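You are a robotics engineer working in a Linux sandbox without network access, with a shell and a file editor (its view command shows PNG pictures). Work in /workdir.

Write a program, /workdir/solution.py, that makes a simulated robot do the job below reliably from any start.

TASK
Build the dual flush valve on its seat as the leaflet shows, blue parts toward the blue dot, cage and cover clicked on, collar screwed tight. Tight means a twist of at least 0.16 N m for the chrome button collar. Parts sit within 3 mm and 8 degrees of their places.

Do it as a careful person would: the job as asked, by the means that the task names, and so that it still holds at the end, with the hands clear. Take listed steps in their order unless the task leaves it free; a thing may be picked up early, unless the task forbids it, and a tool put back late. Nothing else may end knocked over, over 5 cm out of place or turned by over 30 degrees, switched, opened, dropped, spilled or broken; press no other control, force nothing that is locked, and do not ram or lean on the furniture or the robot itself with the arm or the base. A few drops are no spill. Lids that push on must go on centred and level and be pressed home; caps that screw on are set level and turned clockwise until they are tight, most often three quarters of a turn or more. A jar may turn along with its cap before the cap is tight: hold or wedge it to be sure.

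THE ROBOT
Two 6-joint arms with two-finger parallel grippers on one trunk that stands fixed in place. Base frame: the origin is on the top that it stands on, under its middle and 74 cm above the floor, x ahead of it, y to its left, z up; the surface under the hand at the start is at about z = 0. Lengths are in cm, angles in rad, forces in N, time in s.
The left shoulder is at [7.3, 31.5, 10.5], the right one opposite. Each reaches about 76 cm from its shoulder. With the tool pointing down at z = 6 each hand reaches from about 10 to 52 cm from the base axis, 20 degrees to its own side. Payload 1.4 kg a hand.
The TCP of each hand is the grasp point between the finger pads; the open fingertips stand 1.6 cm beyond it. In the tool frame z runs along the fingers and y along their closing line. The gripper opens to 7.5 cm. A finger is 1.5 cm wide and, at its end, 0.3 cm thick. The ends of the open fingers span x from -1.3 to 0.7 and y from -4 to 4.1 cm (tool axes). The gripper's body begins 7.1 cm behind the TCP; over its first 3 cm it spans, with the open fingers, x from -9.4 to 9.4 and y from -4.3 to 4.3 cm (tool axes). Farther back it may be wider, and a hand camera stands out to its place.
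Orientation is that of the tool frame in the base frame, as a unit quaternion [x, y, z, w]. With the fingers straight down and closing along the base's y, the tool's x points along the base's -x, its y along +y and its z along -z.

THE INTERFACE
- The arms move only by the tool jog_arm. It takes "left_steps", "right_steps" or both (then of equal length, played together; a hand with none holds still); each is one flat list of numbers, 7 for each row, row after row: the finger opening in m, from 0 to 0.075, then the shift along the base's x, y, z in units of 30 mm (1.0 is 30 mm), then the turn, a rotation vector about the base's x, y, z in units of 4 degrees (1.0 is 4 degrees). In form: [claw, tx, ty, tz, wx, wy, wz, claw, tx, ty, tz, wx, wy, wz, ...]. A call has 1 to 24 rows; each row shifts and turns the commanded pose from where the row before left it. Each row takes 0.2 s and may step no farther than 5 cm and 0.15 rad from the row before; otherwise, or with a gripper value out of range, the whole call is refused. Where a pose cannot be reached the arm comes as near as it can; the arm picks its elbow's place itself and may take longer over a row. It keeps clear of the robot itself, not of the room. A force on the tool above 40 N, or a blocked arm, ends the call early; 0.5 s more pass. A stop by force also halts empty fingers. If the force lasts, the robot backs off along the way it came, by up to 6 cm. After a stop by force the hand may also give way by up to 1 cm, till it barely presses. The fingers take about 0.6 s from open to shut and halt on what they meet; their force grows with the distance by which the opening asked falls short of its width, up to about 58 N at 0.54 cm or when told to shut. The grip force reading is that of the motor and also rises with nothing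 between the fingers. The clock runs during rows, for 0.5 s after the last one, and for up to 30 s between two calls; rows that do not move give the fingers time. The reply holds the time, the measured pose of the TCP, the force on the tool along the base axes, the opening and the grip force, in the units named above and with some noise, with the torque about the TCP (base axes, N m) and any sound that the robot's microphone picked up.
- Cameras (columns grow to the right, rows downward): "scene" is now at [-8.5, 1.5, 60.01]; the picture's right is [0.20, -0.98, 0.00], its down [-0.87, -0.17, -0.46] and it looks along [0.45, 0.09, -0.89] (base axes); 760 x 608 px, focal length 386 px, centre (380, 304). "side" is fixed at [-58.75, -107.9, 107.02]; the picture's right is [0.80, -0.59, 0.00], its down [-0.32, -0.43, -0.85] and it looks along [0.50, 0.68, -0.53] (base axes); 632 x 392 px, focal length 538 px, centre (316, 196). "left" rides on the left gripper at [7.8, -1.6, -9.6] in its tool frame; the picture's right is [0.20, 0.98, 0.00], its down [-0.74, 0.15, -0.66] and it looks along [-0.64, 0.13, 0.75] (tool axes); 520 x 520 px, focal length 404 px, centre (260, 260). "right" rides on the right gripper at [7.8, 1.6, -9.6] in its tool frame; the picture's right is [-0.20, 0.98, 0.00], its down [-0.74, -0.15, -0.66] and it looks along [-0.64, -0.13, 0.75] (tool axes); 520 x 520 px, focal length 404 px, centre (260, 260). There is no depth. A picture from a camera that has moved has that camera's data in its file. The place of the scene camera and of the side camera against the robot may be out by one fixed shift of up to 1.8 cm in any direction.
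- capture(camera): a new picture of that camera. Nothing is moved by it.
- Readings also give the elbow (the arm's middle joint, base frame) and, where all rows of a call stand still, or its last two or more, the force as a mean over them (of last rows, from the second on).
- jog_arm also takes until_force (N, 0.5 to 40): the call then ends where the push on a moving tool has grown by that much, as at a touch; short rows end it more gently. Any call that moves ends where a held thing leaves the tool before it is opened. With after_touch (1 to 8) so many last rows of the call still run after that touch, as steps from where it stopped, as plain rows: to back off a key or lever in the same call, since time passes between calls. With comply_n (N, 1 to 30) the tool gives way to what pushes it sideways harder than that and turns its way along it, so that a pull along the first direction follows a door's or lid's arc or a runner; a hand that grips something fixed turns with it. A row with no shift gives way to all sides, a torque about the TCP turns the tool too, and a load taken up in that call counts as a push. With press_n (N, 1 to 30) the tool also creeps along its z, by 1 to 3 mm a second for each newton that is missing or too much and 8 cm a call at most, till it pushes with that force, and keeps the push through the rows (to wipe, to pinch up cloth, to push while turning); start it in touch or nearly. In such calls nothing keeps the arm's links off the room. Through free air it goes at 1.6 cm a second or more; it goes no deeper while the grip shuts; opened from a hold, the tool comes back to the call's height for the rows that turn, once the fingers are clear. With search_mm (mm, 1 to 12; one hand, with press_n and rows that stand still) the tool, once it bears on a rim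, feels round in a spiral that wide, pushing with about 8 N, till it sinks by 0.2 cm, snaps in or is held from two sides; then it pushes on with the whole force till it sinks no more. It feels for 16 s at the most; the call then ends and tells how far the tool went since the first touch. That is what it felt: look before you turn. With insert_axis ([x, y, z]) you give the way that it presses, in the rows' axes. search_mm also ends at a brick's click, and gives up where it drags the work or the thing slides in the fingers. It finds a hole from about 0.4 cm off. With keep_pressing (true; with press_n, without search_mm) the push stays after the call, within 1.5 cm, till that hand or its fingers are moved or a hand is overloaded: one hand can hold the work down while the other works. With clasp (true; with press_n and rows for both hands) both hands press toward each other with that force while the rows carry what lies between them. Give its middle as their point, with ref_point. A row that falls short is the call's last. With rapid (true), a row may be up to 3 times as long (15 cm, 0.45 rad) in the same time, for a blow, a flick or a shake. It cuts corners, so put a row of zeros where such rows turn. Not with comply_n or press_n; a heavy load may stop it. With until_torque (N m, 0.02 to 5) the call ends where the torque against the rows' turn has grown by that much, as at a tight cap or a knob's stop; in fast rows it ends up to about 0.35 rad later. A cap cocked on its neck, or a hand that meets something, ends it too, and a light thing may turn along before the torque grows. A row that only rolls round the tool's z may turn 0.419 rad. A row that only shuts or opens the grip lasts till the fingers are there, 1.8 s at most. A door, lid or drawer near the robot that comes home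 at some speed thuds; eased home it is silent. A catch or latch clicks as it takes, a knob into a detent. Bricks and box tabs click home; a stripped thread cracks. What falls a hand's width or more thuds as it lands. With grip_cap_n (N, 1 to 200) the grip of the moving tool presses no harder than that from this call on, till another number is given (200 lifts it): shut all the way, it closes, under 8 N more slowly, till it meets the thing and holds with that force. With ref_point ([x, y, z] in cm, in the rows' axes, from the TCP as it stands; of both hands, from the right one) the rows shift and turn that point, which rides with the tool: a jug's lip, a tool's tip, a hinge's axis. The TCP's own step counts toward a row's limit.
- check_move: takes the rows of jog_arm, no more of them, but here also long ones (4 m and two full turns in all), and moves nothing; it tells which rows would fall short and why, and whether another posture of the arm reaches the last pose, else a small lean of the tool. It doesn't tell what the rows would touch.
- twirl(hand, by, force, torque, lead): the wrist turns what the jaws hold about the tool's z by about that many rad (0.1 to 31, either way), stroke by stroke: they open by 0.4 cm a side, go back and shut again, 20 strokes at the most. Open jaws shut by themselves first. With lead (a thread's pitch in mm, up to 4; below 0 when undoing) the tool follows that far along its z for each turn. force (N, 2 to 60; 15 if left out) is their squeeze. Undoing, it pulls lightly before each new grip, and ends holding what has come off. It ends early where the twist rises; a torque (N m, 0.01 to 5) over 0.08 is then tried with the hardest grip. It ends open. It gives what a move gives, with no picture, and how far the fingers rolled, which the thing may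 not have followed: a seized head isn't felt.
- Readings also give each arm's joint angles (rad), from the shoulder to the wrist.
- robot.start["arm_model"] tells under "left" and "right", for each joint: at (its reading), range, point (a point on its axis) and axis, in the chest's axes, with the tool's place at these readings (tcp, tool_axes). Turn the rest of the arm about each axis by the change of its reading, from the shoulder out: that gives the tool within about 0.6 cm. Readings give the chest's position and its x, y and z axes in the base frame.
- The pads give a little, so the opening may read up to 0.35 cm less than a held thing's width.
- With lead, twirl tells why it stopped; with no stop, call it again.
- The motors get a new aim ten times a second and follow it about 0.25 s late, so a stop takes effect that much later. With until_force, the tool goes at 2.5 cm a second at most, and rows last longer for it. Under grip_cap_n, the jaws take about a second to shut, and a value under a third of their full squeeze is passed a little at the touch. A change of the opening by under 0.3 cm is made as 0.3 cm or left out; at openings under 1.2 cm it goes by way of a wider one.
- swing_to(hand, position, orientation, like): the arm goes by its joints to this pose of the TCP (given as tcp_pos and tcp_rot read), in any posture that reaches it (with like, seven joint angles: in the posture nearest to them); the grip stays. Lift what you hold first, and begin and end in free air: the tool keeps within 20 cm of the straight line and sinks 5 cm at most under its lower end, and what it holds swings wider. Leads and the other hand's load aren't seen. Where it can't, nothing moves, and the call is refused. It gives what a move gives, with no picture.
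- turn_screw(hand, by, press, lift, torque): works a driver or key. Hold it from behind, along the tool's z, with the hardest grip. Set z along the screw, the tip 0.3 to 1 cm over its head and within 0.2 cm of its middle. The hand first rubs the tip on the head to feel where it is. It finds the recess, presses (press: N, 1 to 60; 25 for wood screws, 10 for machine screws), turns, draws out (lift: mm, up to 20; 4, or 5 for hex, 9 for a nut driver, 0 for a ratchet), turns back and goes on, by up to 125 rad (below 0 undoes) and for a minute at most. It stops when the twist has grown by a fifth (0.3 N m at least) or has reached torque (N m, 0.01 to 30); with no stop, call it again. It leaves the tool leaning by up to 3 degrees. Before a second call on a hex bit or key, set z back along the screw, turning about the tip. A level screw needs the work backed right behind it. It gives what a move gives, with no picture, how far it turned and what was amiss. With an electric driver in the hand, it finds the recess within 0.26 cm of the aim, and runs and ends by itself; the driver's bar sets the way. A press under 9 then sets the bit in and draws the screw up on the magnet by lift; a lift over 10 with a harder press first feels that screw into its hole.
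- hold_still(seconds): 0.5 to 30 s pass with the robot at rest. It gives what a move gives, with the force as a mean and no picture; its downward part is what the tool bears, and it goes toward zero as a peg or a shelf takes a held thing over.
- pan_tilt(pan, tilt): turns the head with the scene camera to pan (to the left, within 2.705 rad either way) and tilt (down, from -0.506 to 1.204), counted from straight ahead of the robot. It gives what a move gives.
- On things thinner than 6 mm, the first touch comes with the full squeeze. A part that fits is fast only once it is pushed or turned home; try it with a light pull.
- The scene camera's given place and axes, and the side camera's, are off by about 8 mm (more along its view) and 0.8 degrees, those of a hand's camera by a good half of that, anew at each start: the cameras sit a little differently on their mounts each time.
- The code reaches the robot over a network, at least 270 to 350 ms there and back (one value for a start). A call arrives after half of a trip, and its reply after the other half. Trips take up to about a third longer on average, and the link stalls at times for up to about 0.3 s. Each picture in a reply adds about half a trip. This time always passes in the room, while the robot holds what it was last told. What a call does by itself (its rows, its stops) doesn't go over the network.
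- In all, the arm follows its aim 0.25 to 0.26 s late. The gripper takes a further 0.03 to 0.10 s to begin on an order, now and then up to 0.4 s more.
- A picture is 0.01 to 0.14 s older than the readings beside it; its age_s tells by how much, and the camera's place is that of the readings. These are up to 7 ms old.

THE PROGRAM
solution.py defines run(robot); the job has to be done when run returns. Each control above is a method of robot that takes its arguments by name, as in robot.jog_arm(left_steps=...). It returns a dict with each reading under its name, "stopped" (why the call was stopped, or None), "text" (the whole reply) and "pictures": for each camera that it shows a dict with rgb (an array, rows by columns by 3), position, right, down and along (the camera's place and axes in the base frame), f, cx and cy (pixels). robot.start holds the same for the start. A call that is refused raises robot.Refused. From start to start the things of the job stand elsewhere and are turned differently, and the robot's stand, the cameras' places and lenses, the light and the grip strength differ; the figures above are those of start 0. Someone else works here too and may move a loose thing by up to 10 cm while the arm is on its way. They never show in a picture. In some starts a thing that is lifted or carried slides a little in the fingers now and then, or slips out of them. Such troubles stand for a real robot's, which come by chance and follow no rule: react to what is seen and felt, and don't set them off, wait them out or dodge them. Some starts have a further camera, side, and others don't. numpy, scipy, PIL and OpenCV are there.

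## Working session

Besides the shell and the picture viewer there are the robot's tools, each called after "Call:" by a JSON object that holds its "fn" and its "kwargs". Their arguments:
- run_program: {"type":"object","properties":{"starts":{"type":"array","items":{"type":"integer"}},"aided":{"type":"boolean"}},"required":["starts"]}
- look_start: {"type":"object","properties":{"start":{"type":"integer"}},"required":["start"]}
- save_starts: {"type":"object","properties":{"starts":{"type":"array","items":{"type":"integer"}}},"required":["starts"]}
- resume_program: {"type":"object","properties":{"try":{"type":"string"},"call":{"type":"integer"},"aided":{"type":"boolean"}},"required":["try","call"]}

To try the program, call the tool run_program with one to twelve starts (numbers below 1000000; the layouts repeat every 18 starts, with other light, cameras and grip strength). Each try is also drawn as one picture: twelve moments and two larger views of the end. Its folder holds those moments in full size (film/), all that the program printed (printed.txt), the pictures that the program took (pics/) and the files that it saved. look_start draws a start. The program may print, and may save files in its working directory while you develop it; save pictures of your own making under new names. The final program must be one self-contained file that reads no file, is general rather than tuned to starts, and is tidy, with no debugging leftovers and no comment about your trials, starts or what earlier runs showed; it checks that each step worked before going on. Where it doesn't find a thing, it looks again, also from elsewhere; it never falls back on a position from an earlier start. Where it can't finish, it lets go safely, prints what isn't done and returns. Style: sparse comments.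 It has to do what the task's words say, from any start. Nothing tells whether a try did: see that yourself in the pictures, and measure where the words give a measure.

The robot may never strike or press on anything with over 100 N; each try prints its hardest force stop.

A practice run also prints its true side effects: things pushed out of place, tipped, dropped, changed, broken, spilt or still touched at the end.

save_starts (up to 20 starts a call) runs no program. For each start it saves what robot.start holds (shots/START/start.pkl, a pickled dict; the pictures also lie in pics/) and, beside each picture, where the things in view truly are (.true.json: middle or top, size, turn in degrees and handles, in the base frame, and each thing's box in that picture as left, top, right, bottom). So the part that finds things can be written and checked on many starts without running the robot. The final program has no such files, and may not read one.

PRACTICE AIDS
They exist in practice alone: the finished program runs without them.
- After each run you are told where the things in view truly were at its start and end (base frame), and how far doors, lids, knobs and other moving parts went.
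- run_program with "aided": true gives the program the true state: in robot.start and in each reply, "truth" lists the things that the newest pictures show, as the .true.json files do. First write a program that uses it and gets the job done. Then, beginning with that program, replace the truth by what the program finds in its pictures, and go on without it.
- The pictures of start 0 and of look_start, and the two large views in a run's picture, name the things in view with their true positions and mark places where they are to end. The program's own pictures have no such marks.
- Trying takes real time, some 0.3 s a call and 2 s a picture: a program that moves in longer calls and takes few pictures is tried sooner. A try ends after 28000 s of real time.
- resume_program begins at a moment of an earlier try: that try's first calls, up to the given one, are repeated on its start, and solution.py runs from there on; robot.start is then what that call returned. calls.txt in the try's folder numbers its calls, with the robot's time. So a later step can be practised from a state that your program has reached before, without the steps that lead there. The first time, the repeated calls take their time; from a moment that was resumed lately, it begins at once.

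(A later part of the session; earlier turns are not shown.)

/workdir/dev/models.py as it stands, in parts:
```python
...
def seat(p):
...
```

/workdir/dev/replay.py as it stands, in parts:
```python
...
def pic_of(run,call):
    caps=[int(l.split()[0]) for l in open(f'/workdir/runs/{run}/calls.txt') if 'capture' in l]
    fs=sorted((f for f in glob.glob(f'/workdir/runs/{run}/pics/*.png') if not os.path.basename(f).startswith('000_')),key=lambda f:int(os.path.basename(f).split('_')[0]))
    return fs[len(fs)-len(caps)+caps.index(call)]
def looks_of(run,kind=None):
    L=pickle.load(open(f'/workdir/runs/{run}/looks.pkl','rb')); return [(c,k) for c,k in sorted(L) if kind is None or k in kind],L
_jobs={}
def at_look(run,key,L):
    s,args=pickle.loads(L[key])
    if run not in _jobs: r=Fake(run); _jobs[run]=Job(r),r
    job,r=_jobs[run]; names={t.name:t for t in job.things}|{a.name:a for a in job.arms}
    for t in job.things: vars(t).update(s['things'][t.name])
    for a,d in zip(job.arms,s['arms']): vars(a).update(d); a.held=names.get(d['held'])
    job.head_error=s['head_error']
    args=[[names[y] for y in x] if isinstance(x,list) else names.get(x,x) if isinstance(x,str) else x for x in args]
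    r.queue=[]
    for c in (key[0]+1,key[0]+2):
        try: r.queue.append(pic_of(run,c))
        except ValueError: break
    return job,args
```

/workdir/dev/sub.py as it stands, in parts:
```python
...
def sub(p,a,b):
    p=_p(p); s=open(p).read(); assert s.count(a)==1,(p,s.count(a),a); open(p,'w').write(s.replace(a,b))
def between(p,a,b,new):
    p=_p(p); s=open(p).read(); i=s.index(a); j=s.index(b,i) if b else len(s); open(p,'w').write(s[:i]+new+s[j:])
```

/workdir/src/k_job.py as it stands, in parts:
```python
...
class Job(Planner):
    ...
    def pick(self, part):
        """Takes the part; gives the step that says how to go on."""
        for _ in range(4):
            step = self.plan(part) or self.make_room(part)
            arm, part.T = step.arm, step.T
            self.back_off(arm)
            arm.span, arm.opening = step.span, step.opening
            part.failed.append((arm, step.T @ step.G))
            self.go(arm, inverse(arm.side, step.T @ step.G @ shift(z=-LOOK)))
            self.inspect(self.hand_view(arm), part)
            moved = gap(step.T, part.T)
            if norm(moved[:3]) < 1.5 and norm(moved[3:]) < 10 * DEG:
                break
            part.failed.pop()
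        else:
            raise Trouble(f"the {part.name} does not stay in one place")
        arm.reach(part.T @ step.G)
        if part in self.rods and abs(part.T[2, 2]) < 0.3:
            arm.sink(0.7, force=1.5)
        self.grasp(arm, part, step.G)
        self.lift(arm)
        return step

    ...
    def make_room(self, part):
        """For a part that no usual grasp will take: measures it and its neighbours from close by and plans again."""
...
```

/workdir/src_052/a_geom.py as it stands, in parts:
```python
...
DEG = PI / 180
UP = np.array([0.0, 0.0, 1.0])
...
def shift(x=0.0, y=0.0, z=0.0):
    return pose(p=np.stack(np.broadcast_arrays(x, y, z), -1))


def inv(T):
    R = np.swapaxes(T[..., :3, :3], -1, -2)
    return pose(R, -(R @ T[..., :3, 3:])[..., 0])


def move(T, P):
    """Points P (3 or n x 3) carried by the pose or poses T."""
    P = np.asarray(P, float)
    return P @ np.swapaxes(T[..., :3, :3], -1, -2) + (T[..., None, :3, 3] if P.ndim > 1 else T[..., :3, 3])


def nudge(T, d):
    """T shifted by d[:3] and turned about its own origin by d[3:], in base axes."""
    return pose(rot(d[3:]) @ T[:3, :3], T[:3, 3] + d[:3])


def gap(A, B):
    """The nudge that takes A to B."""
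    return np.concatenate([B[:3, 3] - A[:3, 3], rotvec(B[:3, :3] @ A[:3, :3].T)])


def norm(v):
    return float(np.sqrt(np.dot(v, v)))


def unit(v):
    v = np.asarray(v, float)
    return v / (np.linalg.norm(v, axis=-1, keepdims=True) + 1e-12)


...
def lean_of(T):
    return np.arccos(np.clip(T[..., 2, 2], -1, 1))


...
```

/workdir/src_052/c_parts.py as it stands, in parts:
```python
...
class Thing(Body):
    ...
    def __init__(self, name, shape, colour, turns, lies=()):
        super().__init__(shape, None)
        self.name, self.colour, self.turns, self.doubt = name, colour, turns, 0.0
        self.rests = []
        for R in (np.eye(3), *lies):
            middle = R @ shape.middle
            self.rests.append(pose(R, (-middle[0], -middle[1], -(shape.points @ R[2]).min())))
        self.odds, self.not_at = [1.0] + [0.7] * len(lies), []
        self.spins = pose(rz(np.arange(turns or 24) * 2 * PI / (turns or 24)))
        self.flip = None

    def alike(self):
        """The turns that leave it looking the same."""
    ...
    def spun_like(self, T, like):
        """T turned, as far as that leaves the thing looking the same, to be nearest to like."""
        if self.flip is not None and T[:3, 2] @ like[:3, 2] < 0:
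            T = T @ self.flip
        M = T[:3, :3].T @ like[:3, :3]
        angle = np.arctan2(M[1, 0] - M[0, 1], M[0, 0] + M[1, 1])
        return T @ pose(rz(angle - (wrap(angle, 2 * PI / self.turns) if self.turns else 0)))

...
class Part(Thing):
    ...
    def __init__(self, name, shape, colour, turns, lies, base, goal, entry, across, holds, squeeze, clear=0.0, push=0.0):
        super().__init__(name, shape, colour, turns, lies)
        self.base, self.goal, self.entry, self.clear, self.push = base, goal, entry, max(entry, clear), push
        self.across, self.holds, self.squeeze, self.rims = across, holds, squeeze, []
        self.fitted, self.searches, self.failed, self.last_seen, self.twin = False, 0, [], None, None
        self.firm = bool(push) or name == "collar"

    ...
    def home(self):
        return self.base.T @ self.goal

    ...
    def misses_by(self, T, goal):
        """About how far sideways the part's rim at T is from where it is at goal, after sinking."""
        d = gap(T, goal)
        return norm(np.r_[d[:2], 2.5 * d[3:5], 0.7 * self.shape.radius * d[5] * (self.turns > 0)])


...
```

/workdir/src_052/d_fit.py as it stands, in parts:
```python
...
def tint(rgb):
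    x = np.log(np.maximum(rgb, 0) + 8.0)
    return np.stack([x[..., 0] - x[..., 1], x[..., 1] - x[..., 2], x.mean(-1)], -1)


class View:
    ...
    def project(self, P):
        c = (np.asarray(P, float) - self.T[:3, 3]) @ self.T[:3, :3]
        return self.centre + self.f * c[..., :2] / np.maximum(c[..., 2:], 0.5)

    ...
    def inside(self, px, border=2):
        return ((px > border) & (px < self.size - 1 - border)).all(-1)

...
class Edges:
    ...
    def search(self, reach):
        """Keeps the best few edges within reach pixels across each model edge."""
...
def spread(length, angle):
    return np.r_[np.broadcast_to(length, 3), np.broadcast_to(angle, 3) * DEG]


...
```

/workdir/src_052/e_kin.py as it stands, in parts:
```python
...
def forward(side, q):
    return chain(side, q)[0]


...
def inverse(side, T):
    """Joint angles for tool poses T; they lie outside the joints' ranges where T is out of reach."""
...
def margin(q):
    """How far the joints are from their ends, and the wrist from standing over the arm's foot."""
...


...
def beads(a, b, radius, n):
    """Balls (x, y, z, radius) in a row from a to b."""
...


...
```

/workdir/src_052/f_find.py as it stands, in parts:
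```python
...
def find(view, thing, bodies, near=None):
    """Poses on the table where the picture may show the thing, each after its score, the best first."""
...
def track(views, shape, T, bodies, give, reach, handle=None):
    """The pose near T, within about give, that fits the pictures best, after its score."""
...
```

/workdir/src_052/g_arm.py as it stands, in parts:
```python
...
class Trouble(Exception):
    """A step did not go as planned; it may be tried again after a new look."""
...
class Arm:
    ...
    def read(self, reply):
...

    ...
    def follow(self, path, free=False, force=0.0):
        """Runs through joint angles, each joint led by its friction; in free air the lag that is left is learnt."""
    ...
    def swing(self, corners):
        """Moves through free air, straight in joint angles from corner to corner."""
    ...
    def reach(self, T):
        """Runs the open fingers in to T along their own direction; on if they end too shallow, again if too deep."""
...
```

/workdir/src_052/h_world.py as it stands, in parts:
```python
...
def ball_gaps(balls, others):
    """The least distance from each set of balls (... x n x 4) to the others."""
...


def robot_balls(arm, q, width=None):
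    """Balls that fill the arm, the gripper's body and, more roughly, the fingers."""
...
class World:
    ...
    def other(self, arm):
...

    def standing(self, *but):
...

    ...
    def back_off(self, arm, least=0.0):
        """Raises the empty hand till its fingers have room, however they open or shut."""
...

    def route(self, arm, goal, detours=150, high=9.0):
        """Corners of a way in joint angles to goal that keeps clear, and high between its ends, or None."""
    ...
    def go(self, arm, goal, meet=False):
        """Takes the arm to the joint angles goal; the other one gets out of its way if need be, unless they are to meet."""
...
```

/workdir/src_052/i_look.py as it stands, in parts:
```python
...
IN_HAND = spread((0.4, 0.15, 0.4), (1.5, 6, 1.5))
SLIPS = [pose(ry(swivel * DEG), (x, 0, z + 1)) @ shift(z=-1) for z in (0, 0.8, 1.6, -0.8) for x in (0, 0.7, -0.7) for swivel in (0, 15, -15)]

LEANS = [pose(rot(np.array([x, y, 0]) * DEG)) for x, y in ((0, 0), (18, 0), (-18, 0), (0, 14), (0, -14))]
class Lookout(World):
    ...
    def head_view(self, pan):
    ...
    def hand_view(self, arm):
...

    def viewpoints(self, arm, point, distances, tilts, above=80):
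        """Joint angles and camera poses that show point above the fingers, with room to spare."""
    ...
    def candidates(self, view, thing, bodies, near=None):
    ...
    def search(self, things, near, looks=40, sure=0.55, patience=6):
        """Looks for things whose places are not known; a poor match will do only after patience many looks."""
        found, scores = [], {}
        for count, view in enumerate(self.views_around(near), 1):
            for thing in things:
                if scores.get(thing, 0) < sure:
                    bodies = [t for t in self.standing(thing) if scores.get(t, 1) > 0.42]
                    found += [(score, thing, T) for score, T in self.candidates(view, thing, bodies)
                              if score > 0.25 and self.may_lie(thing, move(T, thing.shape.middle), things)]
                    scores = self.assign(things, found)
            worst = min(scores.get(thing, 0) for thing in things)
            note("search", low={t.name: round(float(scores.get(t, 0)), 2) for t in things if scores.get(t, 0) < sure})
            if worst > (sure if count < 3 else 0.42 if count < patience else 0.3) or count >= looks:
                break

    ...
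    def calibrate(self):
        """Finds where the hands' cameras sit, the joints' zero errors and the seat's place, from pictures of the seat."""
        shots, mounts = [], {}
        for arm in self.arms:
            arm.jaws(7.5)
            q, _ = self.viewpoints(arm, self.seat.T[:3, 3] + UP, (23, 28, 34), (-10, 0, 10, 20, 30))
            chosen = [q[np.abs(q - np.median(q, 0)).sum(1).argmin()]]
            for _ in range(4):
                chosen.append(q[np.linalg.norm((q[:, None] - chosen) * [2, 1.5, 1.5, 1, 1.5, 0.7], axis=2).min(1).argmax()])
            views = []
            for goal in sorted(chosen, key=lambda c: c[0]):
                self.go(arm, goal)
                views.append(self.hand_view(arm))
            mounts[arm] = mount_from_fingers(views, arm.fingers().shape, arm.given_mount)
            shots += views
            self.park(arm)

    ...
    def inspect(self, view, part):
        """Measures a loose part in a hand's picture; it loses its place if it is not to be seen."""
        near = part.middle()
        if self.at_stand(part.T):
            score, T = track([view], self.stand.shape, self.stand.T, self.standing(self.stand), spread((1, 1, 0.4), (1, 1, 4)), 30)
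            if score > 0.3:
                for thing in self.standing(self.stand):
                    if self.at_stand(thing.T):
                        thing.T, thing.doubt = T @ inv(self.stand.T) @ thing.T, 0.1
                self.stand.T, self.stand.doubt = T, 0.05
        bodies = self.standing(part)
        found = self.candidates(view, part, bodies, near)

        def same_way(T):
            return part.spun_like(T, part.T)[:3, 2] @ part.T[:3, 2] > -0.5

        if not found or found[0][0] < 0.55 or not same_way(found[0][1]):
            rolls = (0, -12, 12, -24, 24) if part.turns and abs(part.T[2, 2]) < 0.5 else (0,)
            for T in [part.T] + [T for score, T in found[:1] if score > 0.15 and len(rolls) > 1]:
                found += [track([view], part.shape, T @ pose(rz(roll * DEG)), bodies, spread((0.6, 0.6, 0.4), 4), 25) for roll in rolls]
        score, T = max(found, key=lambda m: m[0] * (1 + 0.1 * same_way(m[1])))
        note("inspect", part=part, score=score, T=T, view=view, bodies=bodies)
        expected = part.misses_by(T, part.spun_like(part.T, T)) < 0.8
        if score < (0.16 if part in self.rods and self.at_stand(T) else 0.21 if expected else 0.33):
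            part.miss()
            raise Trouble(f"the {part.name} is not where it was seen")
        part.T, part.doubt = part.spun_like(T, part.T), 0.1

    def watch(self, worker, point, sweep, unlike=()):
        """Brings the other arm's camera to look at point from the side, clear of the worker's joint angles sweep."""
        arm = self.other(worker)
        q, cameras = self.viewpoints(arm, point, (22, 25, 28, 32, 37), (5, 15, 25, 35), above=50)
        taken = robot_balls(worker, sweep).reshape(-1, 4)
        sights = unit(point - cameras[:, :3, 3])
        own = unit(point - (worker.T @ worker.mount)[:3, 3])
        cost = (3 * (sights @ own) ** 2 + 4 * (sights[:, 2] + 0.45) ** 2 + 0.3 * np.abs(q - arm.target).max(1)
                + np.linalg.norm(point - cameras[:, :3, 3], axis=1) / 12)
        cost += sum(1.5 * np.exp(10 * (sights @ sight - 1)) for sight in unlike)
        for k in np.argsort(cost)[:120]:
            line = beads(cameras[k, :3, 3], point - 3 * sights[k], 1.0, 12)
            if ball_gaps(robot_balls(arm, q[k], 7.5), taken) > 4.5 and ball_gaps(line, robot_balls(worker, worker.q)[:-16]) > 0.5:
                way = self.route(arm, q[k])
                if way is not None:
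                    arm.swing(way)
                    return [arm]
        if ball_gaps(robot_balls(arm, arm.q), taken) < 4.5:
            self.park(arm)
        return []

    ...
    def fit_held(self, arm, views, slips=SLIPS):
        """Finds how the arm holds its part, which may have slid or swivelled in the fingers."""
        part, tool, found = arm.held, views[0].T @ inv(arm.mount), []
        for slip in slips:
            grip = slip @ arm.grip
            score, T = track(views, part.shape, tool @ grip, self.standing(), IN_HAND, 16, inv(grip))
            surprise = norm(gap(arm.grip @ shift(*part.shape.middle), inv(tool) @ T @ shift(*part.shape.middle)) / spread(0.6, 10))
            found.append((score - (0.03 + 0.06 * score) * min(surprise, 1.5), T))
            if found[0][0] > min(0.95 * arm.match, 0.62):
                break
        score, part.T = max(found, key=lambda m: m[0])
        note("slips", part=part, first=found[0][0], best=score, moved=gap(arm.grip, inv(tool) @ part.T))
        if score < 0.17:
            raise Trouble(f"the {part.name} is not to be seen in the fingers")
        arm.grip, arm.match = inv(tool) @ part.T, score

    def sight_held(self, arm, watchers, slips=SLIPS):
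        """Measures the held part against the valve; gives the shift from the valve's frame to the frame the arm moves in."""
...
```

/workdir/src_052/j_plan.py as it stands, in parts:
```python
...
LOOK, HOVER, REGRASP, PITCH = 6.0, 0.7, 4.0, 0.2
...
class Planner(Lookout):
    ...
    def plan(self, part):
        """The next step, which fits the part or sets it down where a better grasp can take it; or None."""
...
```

View /workdir/v/a.jpg

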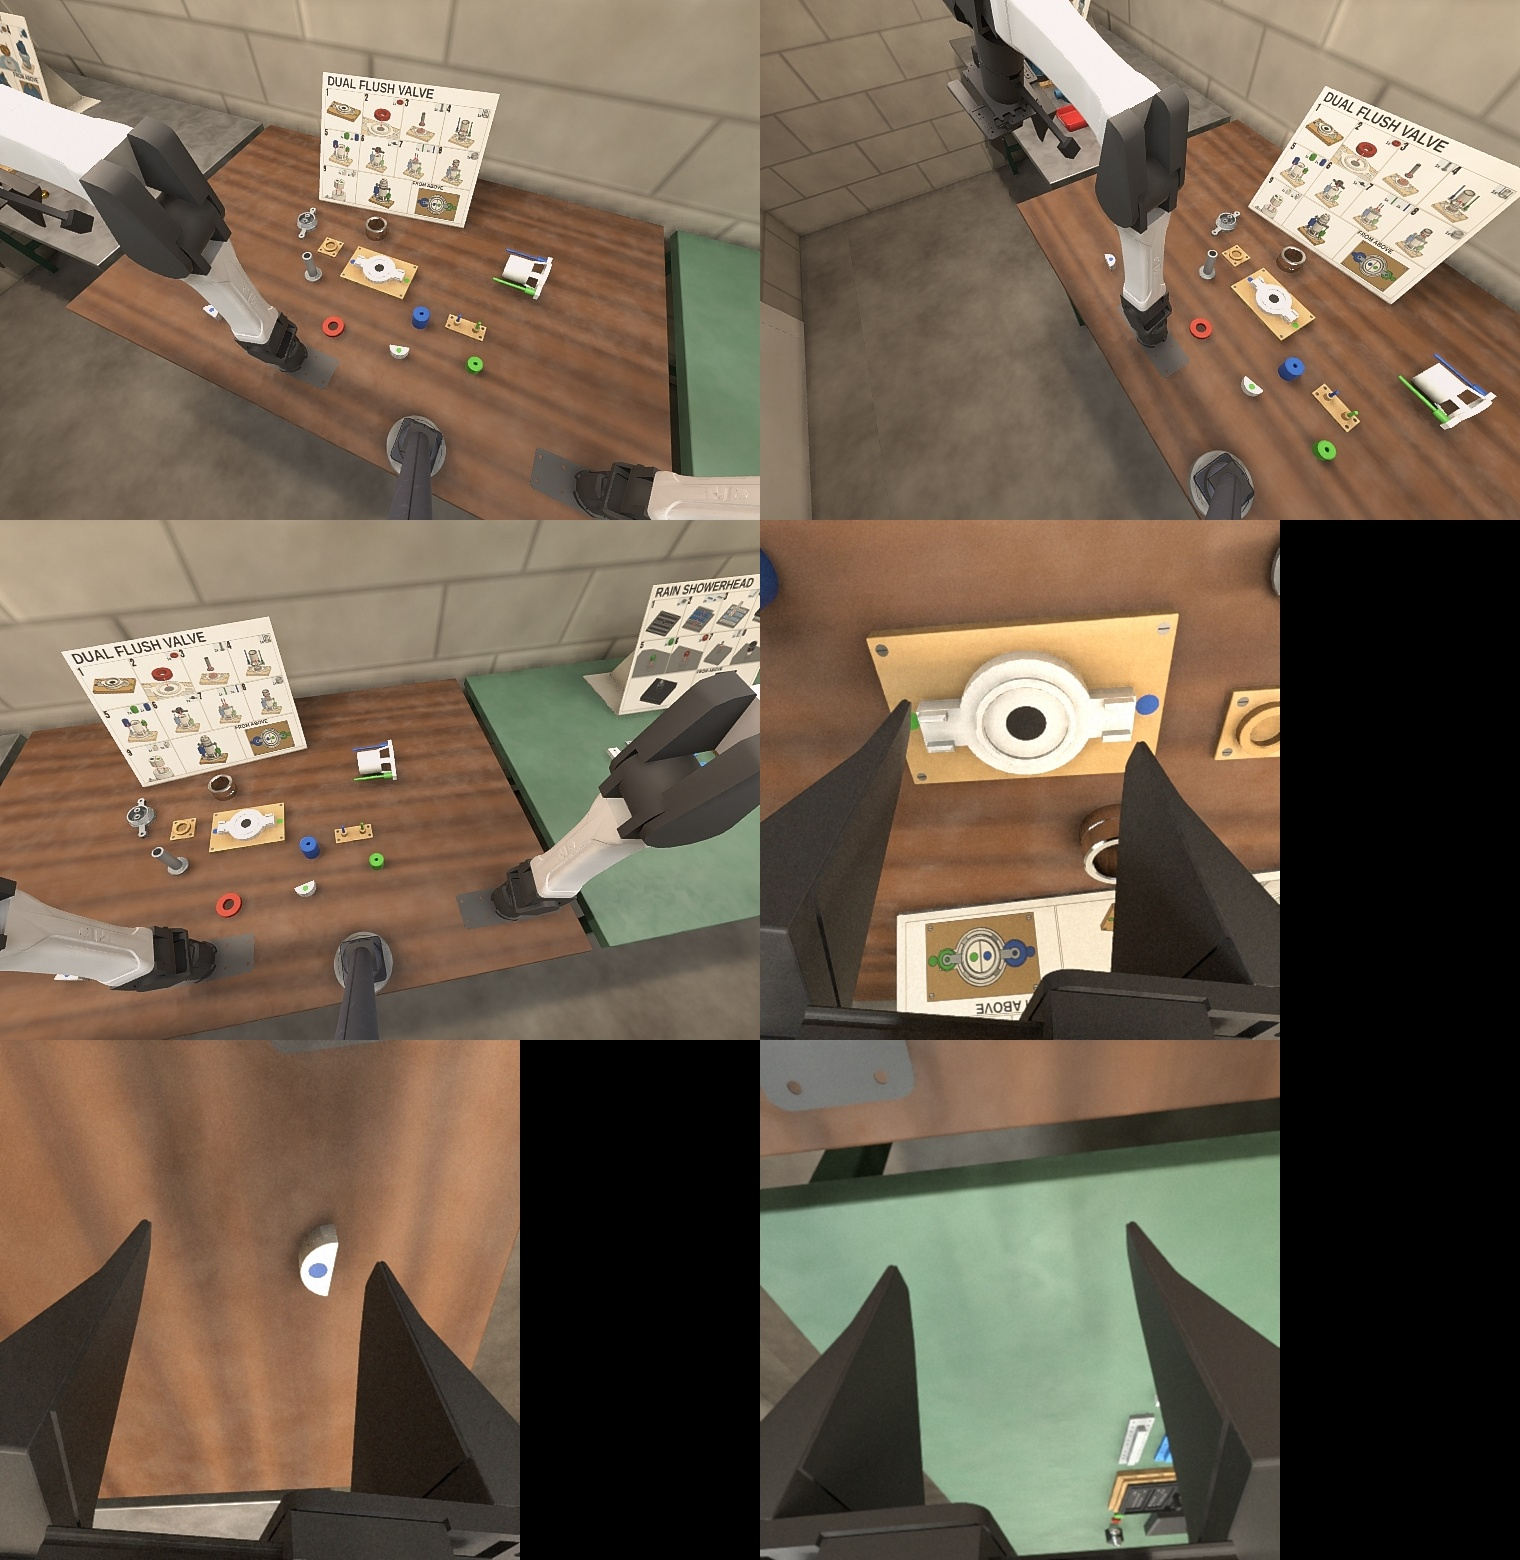

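```bash
cd /workdir && sed -n 1,110p src/d_fit.py; sed -n 1,40p src/b_shape.py; grep -n "def \|^class " src/g_arm.py
```

```text
# ---------------------------------------------------------------- fitting models to pictures

def tint(rgb):
    x = np.log(np.maximum(rgb, 0) + 8.0)
    return np.stack([x[..., 0] - x[..., 1], x[..., 1] - x[..., 2], x.mean(-1)], -1)


class View:
    """A picture with its camera's pose T, which a fit may refine."""

    def __init__(self, picture, T=None):
        self.rgb = np.ascontiguousarray(picture["rgb"])
        self.f, self.centre = picture["f"], np.array([picture["cx"], picture["cy"]]) - 0.5
        u, _, v = np.linalg.svd(np.array([picture["right"], picture["down"], picture["along"]], float).T)
        self.T = pose(u @ v, picture["position"]) if T is None else T
        self.size = np.array(self.rgb.shape[1::-1])
        self.smooth = cv2.GaussianBlur(self.rgb.astype(np.float32), (0, 0), 0.6)
        self.screens, self.balls, self.arm = [], np.zeros((0, 4)), None
        c = tint(self.smooth[::6, ::6].reshape(-1, 3))
        brown = (np.abs(c[:, :2] - TINT[TABLE, :2]) < 0.2).all(1) & (c[:, 0] > 0.75 * c[:, 1])
        self.bias = np.array([0, 0, 4.5])
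        if brown.sum() > 200:
            self.bias = np.median(c[brown], 0) - TINT[TABLE]

    def project(self, P):
        c = (np.asarray(P, float) - self.T[:3, 3]) @ self.T[:3, :3]
        return self.centre + self.f * c[..., :2] / np.maximum(c[..., 2:], 0.5)

    def rays(self, px):
        d = (np.asarray(px, float) - self.centre) / self.f
        return unit(np.concatenate([d, np.ones(d.shape[:-1] + (1,))], -1)) @ self.T[:3, :3].T

    def ground(self, px, z=0.0):
        d = self.rays(px)
        return self.T[:3, 3] + d * ((z - self.T[2, 3]) / np.minimum(d[..., 2:], -1e-3))

    def inside(self, px, border=2):
        return ((px > border) & (px < self.size - 1 - border)).all(-1)

    def sample(self, px):
        px = np.asarray(px, np.float32)
        flat = px.reshape(len(px), -1, 2)
        return cv2.remap(self.smooth, flat, None, cv2.INTER_LINEAR, borderMode=cv2.BORDER_REPLICATE).reshape(
            px.shape[:-1] + (3,))

    def hidden(self, P):
        """Which points lie behind the robot's links."""
        eye = self.T[:3, 3]
        rays, to = unit(P - eye), self.balls[:, :3] - eye
        ahead = rays @ to.T
        near = (to ** 2).sum(1) - ahead ** 2 < self.balls[:, 3] ** 2
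        return (near & (ahead > 0) & (ahead < np.linalg.norm(P - eye, axis=1)[:, None])).any(1)

    def scenery(self, bodies):
        return list(bodies) + [Body(shape, self.T @ T) for shape, T in self.screens]


class Edges:
    """The visible edges of one body in one view, and the picture's edges that may match them."""

    def __init__(self, view, body, bodies):
        self.view, self.body = view, body
        eye = view.T[:3, 3]
        local, along = body.shape.edges(move(inv(body.T), eye))
        P = move(body.T, local)
        px = view.project(P)
        step = (view.project(P + 0.01 * along @ body.T[:3, :3].T) - px) * 100
        length = np.linalg.norm(step, axis=1)
        k = np.flatnonzero(view.inside(px, 3) & (length > 0.25) & ((P - eye) @ view.T[:3, 2] > 2))
        k = k[~view.hidden(P[k])]
        scenery = view.scenery(bodies)
        depth = np.linalg.norm(P[k] - eye, axis=1)
        seen = cast(scenery, eye, unit(P[k] - eye))[0] > depth - 0.05
        k, depth = k[seen], depth[seen]
        across = unit(step[k])[:, ::-1] * [1, -1]
        reach = np.minimum(0.5, 0.03 * view.f / depth)[:, None]
        (da, ma, na, _), (db, mb, nb, _) = (cast(scenery, eye, view.rays(px[k] + s * reach * across)) for s in (-1, 1))
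        apart = np.abs(da - db) > 0.5
        real = ((ma != mb) | apart | ((na * nb).sum(1) < 0.85)) & (np.minimum(da, db) > depth - 0.6)
        self.index, self.local, self.px, self.across = k[real], local[k[real]], px[k[real]], across[real]
        self.sides = np.c_[ma, mb][real]
        self.front = (db < da)[real].astype(int)
        self.apart = apart[real]
        self.rise = (nb[:, 2] - na[:, 2])[real]
        plain = (ma == mb)[real]
        self.weight = np.minimum(length[self.index] / 4, 1.5) * np.where(plain, 0.35, 1.0)

    def strength(self, colours, spread):
        """How well colour profiles across the edges (last but one axis) look like these edges at each step."""
        d = np.diff(colours, axis=-2)
        light = d.mean(-1)
        size = np.sqrt(light ** 2 + ((d - light[..., None]) ** 2).sum(-1))
        c = tint(colours) - self.view.bias
        n = colours.shape[-2]
        at = np.arange(n - 1)
        a, b = c[:, np.maximum(at - spread + 1, 0)], c[:, np.minimum(at + spread, n - 1)]
        want_a, want_b = TINT[self.sides[:, 0]][:, None], TINT[self.sides[:, 1]][:, None]
        scale = np.array([1, 1, 0.3])
        want, got = (want_b - want_a) * scale, (b - a) * scale
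        share = (want * got).sum(-1) / ((want ** 2).sum(-1) + 1e-6)
        plain = (self.sides[:, 0] == self.sides[:, 1])[:, None]
        shiny = (self.sides == CHROME).any(1)[:, None]
        shade = np.where((self.rise[:, None] * light < 0) & (np.abs(self.rise) > 0.45)[:, None], 0.35, 1.0)
        fit = np.where(shiny, 0.8, np.where(plain, shade, np.clip(share / 0.4, 0.06, 1)))
        off = [np.linalg.norm((x - w)[..., :2], axis=-1) / (0.22 + 0.5 * np.linalg.norm(w[..., :2], axis=-1))
               for x, w in ((a, want_a), (b, want_b))]
        own = np.where(plain, np.maximum(*off), np.where(self.front[:, None] == 0, *off))
        fit = fit * np.where(shiny, 1.0, 1 / (1 + own ** 4))
        contrast = (np.abs(got[..., 2]) / 0.3 + np.linalg.norm(got[..., :2], axis=-1))
        contrast = np.minimum(contrast, size * 2 * spread / (colours[:, 1:].mean(-1) + 8) * 2)
# ---------------------------------------------------------------- solid models

TABLE, WOOD, WHITE, GREY, BLACK, RED, GREEN, BLUE, CHROME, STEEL, FINGER = range(11)
# log(R/G), log(G/B) and log brightness of each material in a picture balanced on the table
TINT = np.array([[0.35, 0.28, 0.0], [0.29, 0.45, 0.3], [0.1, 0.1, 0.68], [0.09, 0.09, 0.25], [0.12, 0.1, -0.7],
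                 [1.02, 0.28, -0.3], [-0.46, 0.9, -0.05], [-0.38, -0.5, -0.15], [0.2, 0.18, 0.0], [0.12, 0.1, 0.1],
                 [0.13, 0.12, -0.6]])


class Shape:
    """A solid made of turned profiles and convex blocks; it can be hit by rays and lists its edges."""

    def __init__(self):
        self.cones, self.flats, self.blocks, self.rings, self.lines = [], [], [], [], []

    def turned(self, material, profile, at=(0.0, 0.0)):
        """profile: (radius, height) corners, with the solid on the left going along it."""
        for (r0, z0), (r1, z1) in zip(profile, profile[1:]):
            (self.flats if z0 == z1 else self.cones).append([*at, r0, z0, r1, z1, material])
        self.rings += [[*at, r, z] for r, z in dict.fromkeys(profile) if r > 0]
        return self

    def disc(self, material, at, r, z):
        return self.turned(material, [(r, z + 0.004), (0, z + 0.004)], at)

    def block(self, material, bottom, top):
        """A convex block between two matching polygons."""
        bottom, top = np.array(bottom, float), np.array(top, float)
        planes = ConvexHull(np.vstack([bottom, top])).equations
        self.blocks.append((planes[np.unique(planes.round(5) + 0.0, axis=0, return_index=True)[1]], material))
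        for ends in ((bottom, np.roll(bottom, 1, 0)), (top, np.roll(top, 1, 0)), (bottom, top)):
            self.lines += list(zip(*ends))
        return self

    def prism(self, material, outline, z0, z1):
        return self.block(material, [(*p, z0) for p in outline], [(*p, z1) for p in outline])

    def box(self, material, x0, x1, y0, y1, z0, z1):
        return self.prism(material, [(x0, y0), (x1, y0), (x1, y1), (x0, y1)], z0, z1)

9:class Trouble(Exception):
13:class OutOfReach(Trouble):
20:class Listener:
23:    def __init__(self, robot):
26:    def __getattr__(self, name):
27:        def call(**arguments):
38:def windup(side, q, force):
45:def may_press(side, q, force):
51:class Arm:
54:    def __init__(self, robot, name):
64:    def read(self, reply):
70:    def true_pose(self, motors):
73:    def motors(self, q):
77:    def q(self):
81:    def T(self):
85:    def aimed(self):
88:    def touches(self):
91:    def fingers(self):
94:    def picture(self):
102:    def jog(self, steps, **modes):
114:    def play(self, poses):
125:    def follow(self, path, free=False, force=0.0):
137:    def swing(self, corners):
148:    def slide(self, T, pace=1.0, free=False):
157:    def run_in(self, T, approach):
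166:    def rise(self, height):
172:    def reach(self, T):
192:    def settle(self, T, within, approach):
202:    def sink(self, depth, down=-UP, force=3, **modes):
217:    def press(self, force):
225:    def jaws(self, opening, squeeze=200):
```

```bash
cd /workdir && sed -n 51,101p src/g_arm.py; cat >> dev/replay.py <<'EOF'
def views_at(run,job,calls):
    """Views of these capture calls, with the arms where the jogs left them."""
    jogs=pickle.load(open(f'/workdir/runs/{run}/jogs.pkl','rb')); r=_jobs[run][1]; r.pan_tilt=lambda **k:{'text':''}
    for c in calls:
        last=[j for j in jogs if j[0]<c][-1]
        for a in job.arms: a.read(last[2])
        f=pic_of(run,c); r.queue=[f]
        yield c,(job.head_view(0) if 'scene' in f else job.hand_view([a for a in job.arms if a.name in f][0]))
EOF
cat > dev/t43.py <<'EOF'
exec(open('/workdir/dev/replay.py').read())
run='052_start71'; keys,L=looks_of(run,['search']); print(keys[:3])
s,args=pickle.loads(L[keys[1]]); L[keys[1]]=pickle.dumps((s,[]))
job,args=at_look(run,keys[1],L)
for c,view in views_at(run,job,(38,40,42,47)):
    print(c,view.bias)
    for p in job.parts[-2:]:
        found=job.candidates(view,p,job.standing(p))
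        print('   ',p.name,[('%.2f'%s,round(lean_of(T)/DEG),move(T,p.shape.middle)[:2].round().tolist()) for s,T in found[:5]])
    for p,T in ((job.parts[-2],(7.8,51.4,2.2)),(job.parts[-1],(17,9.1,2.2))):
        px=view.project(T).astype(int)
        if view.inside(px):
            w=view.smooth[px[1]-25:px[1]+25,px[0]-25:px[0]+25].reshape(-1,3); cc=tint(w)-view.bias
            k=(cc[:,1] if p is job.parts[-2] else cc[:,0]).argsort()[:5]; print('      dot',w[k].mean(0),cc[k].mean(0))
EOF
python3 dev/t43.py
```

```text
class Arm:
    """One arm. Its poses and joint angles are the true ones, as far as the calibration tells them."""

    def __init__(self, robot, name):
        self.robot, self.name, self.side = robot, name, SIDE[name]
        self.zero_error, self.footing = 1.7 * (1 - GEARING), np.eye(4)
        self.read(robot.start)
        self.aim, self.target, self.opening = self.reading, self.q, min(self.width, 7.5)
        self.given_mount = inv(self.reading) @ View(robot.start["pictures"][name]).T
        self.mount = self.given_mount
        self.held = self.grip = self.bias = None
        self.span, self.squeeze, self.match = 0.0, 200, 1.0

    def read(self, reply):
        self.reading = pose(quat_matrix(reply[self.name + "_tcp_rot"]), reply[self.name + "_tcp_pos"])
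        self.width = reply[self.name + "_gripper_width"]
        self.force = np.array(reply.get(self.name + "_mean force", reply[self.name + "_wrist_force"]))
        self.torque = np.array(reply[self.name + "_wrist_torque"])

    def true_pose(self, motors):
        return self.footing @ forward(self.side, motors * GEARING + self.zero_error)

    def motors(self, q):
        return (inverse(self.side, inv(self.footing) @ forward(self.side, q)) - self.zero_error) / GEARING

    @property
    def q(self):
        return inverse(self.side, self.T)

    @property
    def T(self):
        return self.true_pose(inverse(self.side, self.reading))

    @property
    def aimed(self):
        return forward(self.side, self.target)

    def touches(self):
        return self.force[2] > 5.5

    def fingers(self):
        return Body(jaws_shape(round(self.width, 1)), self.T)

    def picture(self):
        view = View(self.robot.capture(camera=self.name)["pictures"][self.name], self.T @ self.mount)
        view.arm, view.joints = self, inverse(self.side, self.reading)
        view.screens = [(self.fingers().shape, inv(self.mount))]
        view.size[1] *= 0.82
        self.bias = view.bias = view.bias if view.T[2, 2] < -0.45 or self.bias is None else self.bias
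        return view

[(0, 'search'), (36, 'search')]
38 [-0.04 -0.01  4.63]
    blue button [('0.44', 90, [17.0, 9.0]), ('0.44', 90, [17.0, 9.0]), ('0.43', 0, [17.0, 9.0]), ('0.43', 180, [17.0, 9.0]), ('0.42', 180, [17.0, 9.0])]
    green button [('0.68', 0, [17.0, 9.0]), ('0.65', 0, [17.0, 9.0]), ('0.44', 90, [17.0, 9.0]), ('0.44', 90, [17.0, 9.0]), ('0.42', 90, [17.0, 9.0])]
      dot [119.58 136.41 184.3 ] [-0.08 -0.27  0.39]
      dot [142.14 204.82 103.23] [-0.31  0.66  0.4 ]
40 [-0.04 -0.01  4.63]
    blue button [('0.43', 90, [17.0, 9.0]), ('0.42', 90, [17.0, 9.0]), ('0.39', 90, [17.0, 9.0]), ('0.38', 90, [17.0, 9.0]), ('0.25', 0, [54.0, 29.0])]
    green button [('0.72', 0, [17.0, 9.0]), ('0.70', 0, [17.0, 9.0]), ('0.43', 90, [17.0, 9.0]), ('0.42', 90, [17.0, 9.0]), ('0.39', 90, [17.0, 9.0])]
      dot [127.39 141.63 185.15] [-0.06 -0.25  0.43]
      dot [135.72 207.08  94.52] [-0.37  0.75  0.36]
42 [-0.04 -0.01  4.64]
    blue button [('0.45', 90, [17.0, 9.0]), ('0.44', 90, [17.0, 9.0]), ('0.43', 0, [17.0, 9.0]), ('0.42', 90, [17.0, 9.0]), ('0.40', 90, [17.0, 9.0])]
    green button [('0.65', 0, [17.0, 9.0]), ('0.63', 0, [17.0, 9.0]), ('0.45', 90, [17.0, 9.0]), ('0.44', 90, [17.0, 9.0]), ('0.42', 90, [17.0, 9.0])]
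      dot [135.26 141.03 167.38] [-0.   -0.15  0.4 ]
      dot [144.53 205.94 105.37] [-0.3   0.65  0.4 ]
47 [-0.05 -0.01  4.75]
    blue button [('0.43', 0, [10.0, 51.0]), ('0.41', 0, [10.0, 51.0]), ('0.27', 179, [10.0, 51.0]), ('0.25', 90, [10.0, 53.0]), ('0.23', 90, [10.0, 53.0])]
    green button [('0.29', 0, [10.0, 51.0]), ('0.27', 1, [10.0, 51.0]), ('0.27', 179, [10.0, 51.0]), ('0.25', 90, [10.0, 53.0]), ('0.23', 90, [10.0, 53.0])]
      dot [122.69 146.55 211.54] [-0.11 -0.34  0.35]
```

```bash
cd /workdir && cp -r src src_052b && cat > dev/e11.py <<'EOF'
from sub import *
sub('c','''        self.flip = None

''','''        self.flip = self.twin = None

''')
sub('c','self.fitted, self.searches, self.failed, self.last_seen, self.twin = False, 0, [], None, None','self.fitted, self.searches, self.failed, self.last_seen = False, 0, [], None')
sub('i','for z in (0, 0.8, 1.6, -0.8) for x in (0, 0.7, -0.7) for swivel in (0, 15, -15)]\n','\n         for z in (0, 0.8, 1.6, 2.4) for x in (0, 0.7, -0.7) for swivel in (0, 15, -15)]')
sub('i','@ shift(z=-1) \n','@ shift(z=-1)\n')
sub('i','bodies = [t for t in self.standing(thing) if scores.get(t, 1) > 0.42]','bodies = [t for t in self.standing(thing) if scores.get(t, 1) > (sure if t is thing.twin else 0.42)]')
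sub('i','''        expected = part.misses_by(T, part.spun_like(part.T, T)) < 0.8
''','''        if part.twin and not part.twin.fitted and score < 0.6:
            for rival, place in find(view, part.twin, self.standing(part, part.twin), near)[:1]:
                if rival > score + 0.1 and norm(move(place, part.shape.middle) - move(T, part.shape.middle)) < 2.5:
                    part.twin.T, part.twin.doubt, score = place, 0.1, 0.0
        expected = part.misses_by(T, part.spun_like(part.T, T)) < 0.8
''')
between('i','        arm = self.other(worker)\n        q, cameras','        if ball_gaps(robot_balls(arm, arm.q), taken) < 4.5','''        arm, taken = self.other(worker), robot_balls(worker, sweep).reshape(-1, 4)
        own = unit(point - (worker.T @ worker.mount)[:3, 3])
        for tilts, above in (((5, 15, 25, 35), 50), ((15, 25, 35, 45, 55), 140), ((-5, 45, 55), 50)):
            q, cameras = self.viewpoints(arm, point, (22, 25, 28, 32, 37), tilts, above)
            sights = unit(point - cameras[:, :3, 3])
            cost = (3 * (sights @ own) ** 2 + 4 * (sights[:, 2] + 0.45) ** 2 + 0.3 * np.abs(q - arm.target).max(1)
                    + np.linalg.norm(point - cameras[:, :3, 3], axis=1) / 12)
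            cost += sum(1.5 * np.exp(10 * (sights @ sight - 1)) for sight in unlike)
            for k in np.argsort(cost)[:120]:
                line = beads(cameras[k, :3, 3], point - 3 * sights[k], 1.0, 12)
                in_sight = ball_gaps(line, robot_balls(worker, worker.q)[:-16]) > 0.5
                way = self.route(arm, q[k]) if in_sight and ball_gaps(robot_balls(arm, q[k], 7.5), taken) > 4.5 else None
                if way is not None:
                    arm.swing(way)
                    return [arm]
''')
between('i','        part, tool, found = arm.held, views[0].T','            if found[0][0] > min(0.95','''        part, tool, found = arm.held, views[0].T @ inv(arm.mount), []
        middle = shift(*part.shape.middle)
        for slip in slips:
            grip = slip @ arm.grip
            score, T = track(views, part.shape, tool @ grip, self.standing(), IN_HAND, 16, inv(grip))
            slid = gap(arm.grip @ middle, inv(tool) @ T @ middle)
            surprise = min(norm(slid / spread(0.6, 10)), 1.5) * (1 if len(views) > 1 else 1.6) + 5 * max(-slid[2] - 0.45, 0)
            found.append((score - (0.03 + 0.06 * score) * surprise, T))
''')
between('k','        for _ in range(4):\n            step = self.plan','        arm.reach(part.T @ step.G)','''        middle = shift(*part.shape.middle)
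        for attempt in range(4):
            step = self.plan(part) or self.make_room(part)
            arm, part.T = step.arm, step.T
            self.back_off(arm)
            arm.span, arm.opening = step.span, step.opening
            part.failed.append((arm, step.T @ step.G))
            self.go(arm, inverse(arm.side, step.T @ step.G @ shift(z=-LOOK)))
            self.inspect(self.hand_view(arm), part)
            moved = gap(step.T @ middle, part.T @ middle)
            if norm(moved[:3]) < 1.5 and norm(moved[3:]) < 10 * DEG:
                break
            if attempt and norm(moved[:3]) < 1 and abs(moved[5]) < 10 * DEG and norm(moved[3:]) < 25 * DEG:
                # It has only rolled, which the jaws need not follow.
                level = nudge(step.T @ middle, moved * [1, 1, 0.5, 0, 0, 1]) @ inv(middle)
                step = step._replace(G=inv(part.T) @ level @ step.G)
                break
            part.failed.pop()
        else:
            raise Trouble(f"the {part.name} does not stay in one place")
''')
EOF
cd dev && python3 e11.py && cd .. && python3 dev/build.py && sed -n 1,8p src/i_look.py && cat > dev/t44.py <<'EOF'
exec(open('/workdir/dev/replay.py').read())
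import re
todo=[]
for f in sorted(glob.glob('/workdir/runs/05[02]_start*/log.txt')+glob.glob('/workdir/runs/049*/log.txt')):
    for l in open(f):
        m=re.match(r'\[(\d+)\] SLIP (.*) ([\d.]+) -> ([\d.]+) \[(.*)mm (.*)deg',l)
        if m and (norm(np.array(m[5].split(),float))>5 or norm(np.array(m[6].split(),float))>8): todo.append((f.split('/')[-2],int(m[1]),l.strip()))
def note(tag,**k):
    if tag=='slips': print('      now %.2f -> %.2f'%(k['first'],k['best']),(k['moved']*np.r_[10,10,10,[57.3]*3]).round(1))
tiles=[]
for run,c,l in todo:
    keys,L=looks_of(run,['sight_held']); ks=[k for k in keys if c-2<=k[0]<c]
    print(run,l)
    if not ks: continue
    job,args=at_look(run,ks[-1],L)
    try: job.sight_held(*args[:2])
    except Trouble as t: print('     ',t)
EOF
python3 dev/t44.py
```

```text
2792 lines
# ---------------------------------------------------------------- looking

IN_HAND = spread((0.4, 0.15, 0.4), (1.5, 6, 1.5))
SLIPS = [pose(ry(swivel * DEG), (x, 0, z + 1)) @ shift(z=-1)
         for z in (0, 0.8, 1.6, 2.4) for x in (0, 0.7, -0.7) for swivel in (0, 15, -15)]
LEANS = [pose(rot(np.array([x, y, 0]) * DEG)) for x, y in ((0, 0), (18, 0), (-18, 0), (0, 14), (0, -14))]


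049_start15 [126] SLIP lift tube 0.30 -> 0.42 [-3.3 0.9 9.2mm 0.5 -16.3 2.8deg]
050_start53 [336] SLIP collar 0.40 -> 0.46 [5.2 0.1 14.0mm -0.1 -0.5 0.1deg]
      now 0.39 -> 0.44 [ 5.2  0.1 14.  -0.1 -0.5  0.1]
050_start59 [251] SLIP blue float 0.21 -> 0.44 [3.9 -0.1 9.6mm -0.0 -0.9 0.0deg]
      now 0.20 -> 0.38 [ 3.9 -0.1  9.6 -0.  -0.9  0. ]
050_start60 [455] SLIP blue button 0.22 -> 0.24 [-1.4 2.1 12.7mm -2.3 23.5 1.4deg]
052_start65 [184] SLIP cage 0.18 -> 0.23 [-3.4 1.0 11.8mm -3.3 -0.2 2.0deg]
052_start66 [503] SLIP green button 0.23 -> 0.28 [5.7 0.0 -8.9mm -0.7 21.4 -0.5deg]
      now 0.21 -> 0.22 [ 1.3  1.  -2.3 -1.5  0.1  1.4]
052_start66 [505] SLIP green button 0.11 -> 0.20 [-6.6 -0.6 -8.8mm 0.1 -7.5 -1.2deg]
      now 0.10 -> 0.16 [17.9 -1.2 17.1  0.8 21.5  0.3]
      the green button is not to be seen in the fingers
052_start66 [507] SLIP green button 0.10 -> 0.53 [-11.2 -3.2 -10.3mm 0.0 -6.7 -0.7deg]
      now 0.09 -> 0.30 [-10.5  -1.5   0.4  -0.3   5.2  -0.3]
052_start66 [511] SLIP green button 0.43 -> 0.46 [-2.5 1.5 2.4mm -0.4 10.9 -0.1deg]
      now 0.42 -> 0.42 [-0.5  0.1 -2.  -0.1  0.4 -0.4]
052_start66 [520] SLIP green button 0.02 -> 0.07 [10.1 3.8 15.9mm 0.1 -12.0 0.5deg]
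052_start68 [127] SLIP cage 0.14 -> 0.44 [1.7 0.9 27.1mm 0.7 -3.7 3.2deg]
      now 0.14 -> 0.44 [ 1.6  0.9 27.1  0.7 -3.8  3.2]
052_start73 [160] SLIP cage 0.21 -> 0.45 [5.8 0.2 18.3mm -0.5 -0.3 -1.3deg]
      now 0.21 -> 0.45 [ 5.8  0.2 18.3 -0.5 -0.3 -1.3]
```

```bash
cd /workdir && cat > dev/t45.py <<'EOF'
exec(open('/workdir/dev/replay.py').read())
for run in ('052_start66','050_start59','052_start69'):
    keys,L=looks_of(run,['sight_held'])
    for key in keys:
        job,args=at_look(run,key,L)
        if args[1]: continue
        worker=args[0]; part=worker.held; home=part.spun_like(part.home(),worker.T@worker.grip)
        heights = np.r_[part.clear + HOVER + np.array([1.5, 0.8, 0]), part.clear / 2, 0]
        sweep = inverse(worker.side, home @ shift(z=heights) @ inv(worker.grip))
        sweep = sweep[(margin(sweep) > 0.08) | (np.arange(5) > 1)]
        point=move(home, UP * (part.entry + part.clear) / 2.5); arm=job.other(worker)
        def swing(way):
            cam=forward(arm.side,way[-1])@arm.mount; print('   way',len(way),way[-1],'sight',unit(point-cam[:3,3]),norm(point-cam[:3,3]))
        arm.swing=swing; t=time.time()
        print(run,key,part.name,[a.name for a in job.watch(worker,point,sweep)],time.time()-t); break
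run='052_start71'; keys,L=looks_of(run,['search'])
s,args=pickle.loads(L[keys[1]]); L[keys[1]]=pickle.dumps((s,[]))
job,args=at_look(run,keys[1],L)
job.views_around=lambda near:(v for c,v in views_at(run,job,(38,40,42,45,47,49)))
def note(tag,**k): print(tag,{a:b for a,b in k.items() if a in('low','score')})
job.search(job.loose,job.seat.T[:3,3],looks=10); print([(p.name,p.middle()) for p in job.parts[-2:]])
keys,L=looks_of(run,['inspect'])
for c in (456,461,545):
    job,args=at_look(run,(c,'inspect'),L)
    for _,v in views_at(run,job,[c]):
        try: job.inspect(v,args[1])
        except Trouble as t: print(t,args[1].twin.middle())
EOF
python3 dev/t45.py
```

```text
Traceback (most recent call last):
  File "/workdir/dev/t45.py", line 5, in <module>
    job,args=at_look(run,key,L)
             ~~~~~~~^^^^^^^^^^^
  File "<string>", line 31, in at_look
KeyError: None
```

```bash
cd /workdir && sed -i 's/\[\[names\[y\] for y in x\]/[[names.get(y) for y in x]/' dev/replay.py && python3 dev/t45.py
```

```text
   way 1 [ 0.26 -0.31  1.83  1.08  0.73 -0.9 ] sight [ 0.24  0.94 -0.23] 27.99999999999994
052_start66 (500, 'sight_held') green button ['right'] 0.08121538162231445
050_start59 (221, 'sight_held') blue float [] 31.0507550239563
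   way 1 [ 0.32 -0.68  1.91  1.29  1.07 -0.59] sight [ 0.51 -0.77 -0.39] 27.999999999999936
052_start69 (316, 'sight_held') collar ['left'] 0.0824730396270752
search {'low': {'rod stand': 0.52, 'cage': 0.39, 'blue button': 0.0}}
search {'low': {'rod stand': 0.52, 'cage': 0.46, 'blue button': 0.0}}
search {'low': {'rod stand': 0.54, 'cage': 0.46, 'blue button': 0.0}}
search {'low': {'rod stand': 0.54, 'cage': 0.46, 'blue button': 0.37}}
search {'low': {'rod stand': 0.54, 'cage': 0.46, 'blue button': 0.43}}
[('blue button', array([ 9.83, 51.39,  1.54])), ('green button', array([16.92,  9.15,  1.1 ]))]
inspect {'score': 0.44966000259348843}
the blue button is not where it was seen [16.9   9.25  1.29]
inspect {'score': 0.5623958247820384}
the blue button is not where it was seen [16.75  9.25  1.29]
inspect {'score': 0.40948430676683645}
the blue button is not where it was seen [16.92  9.11  1.31]
```

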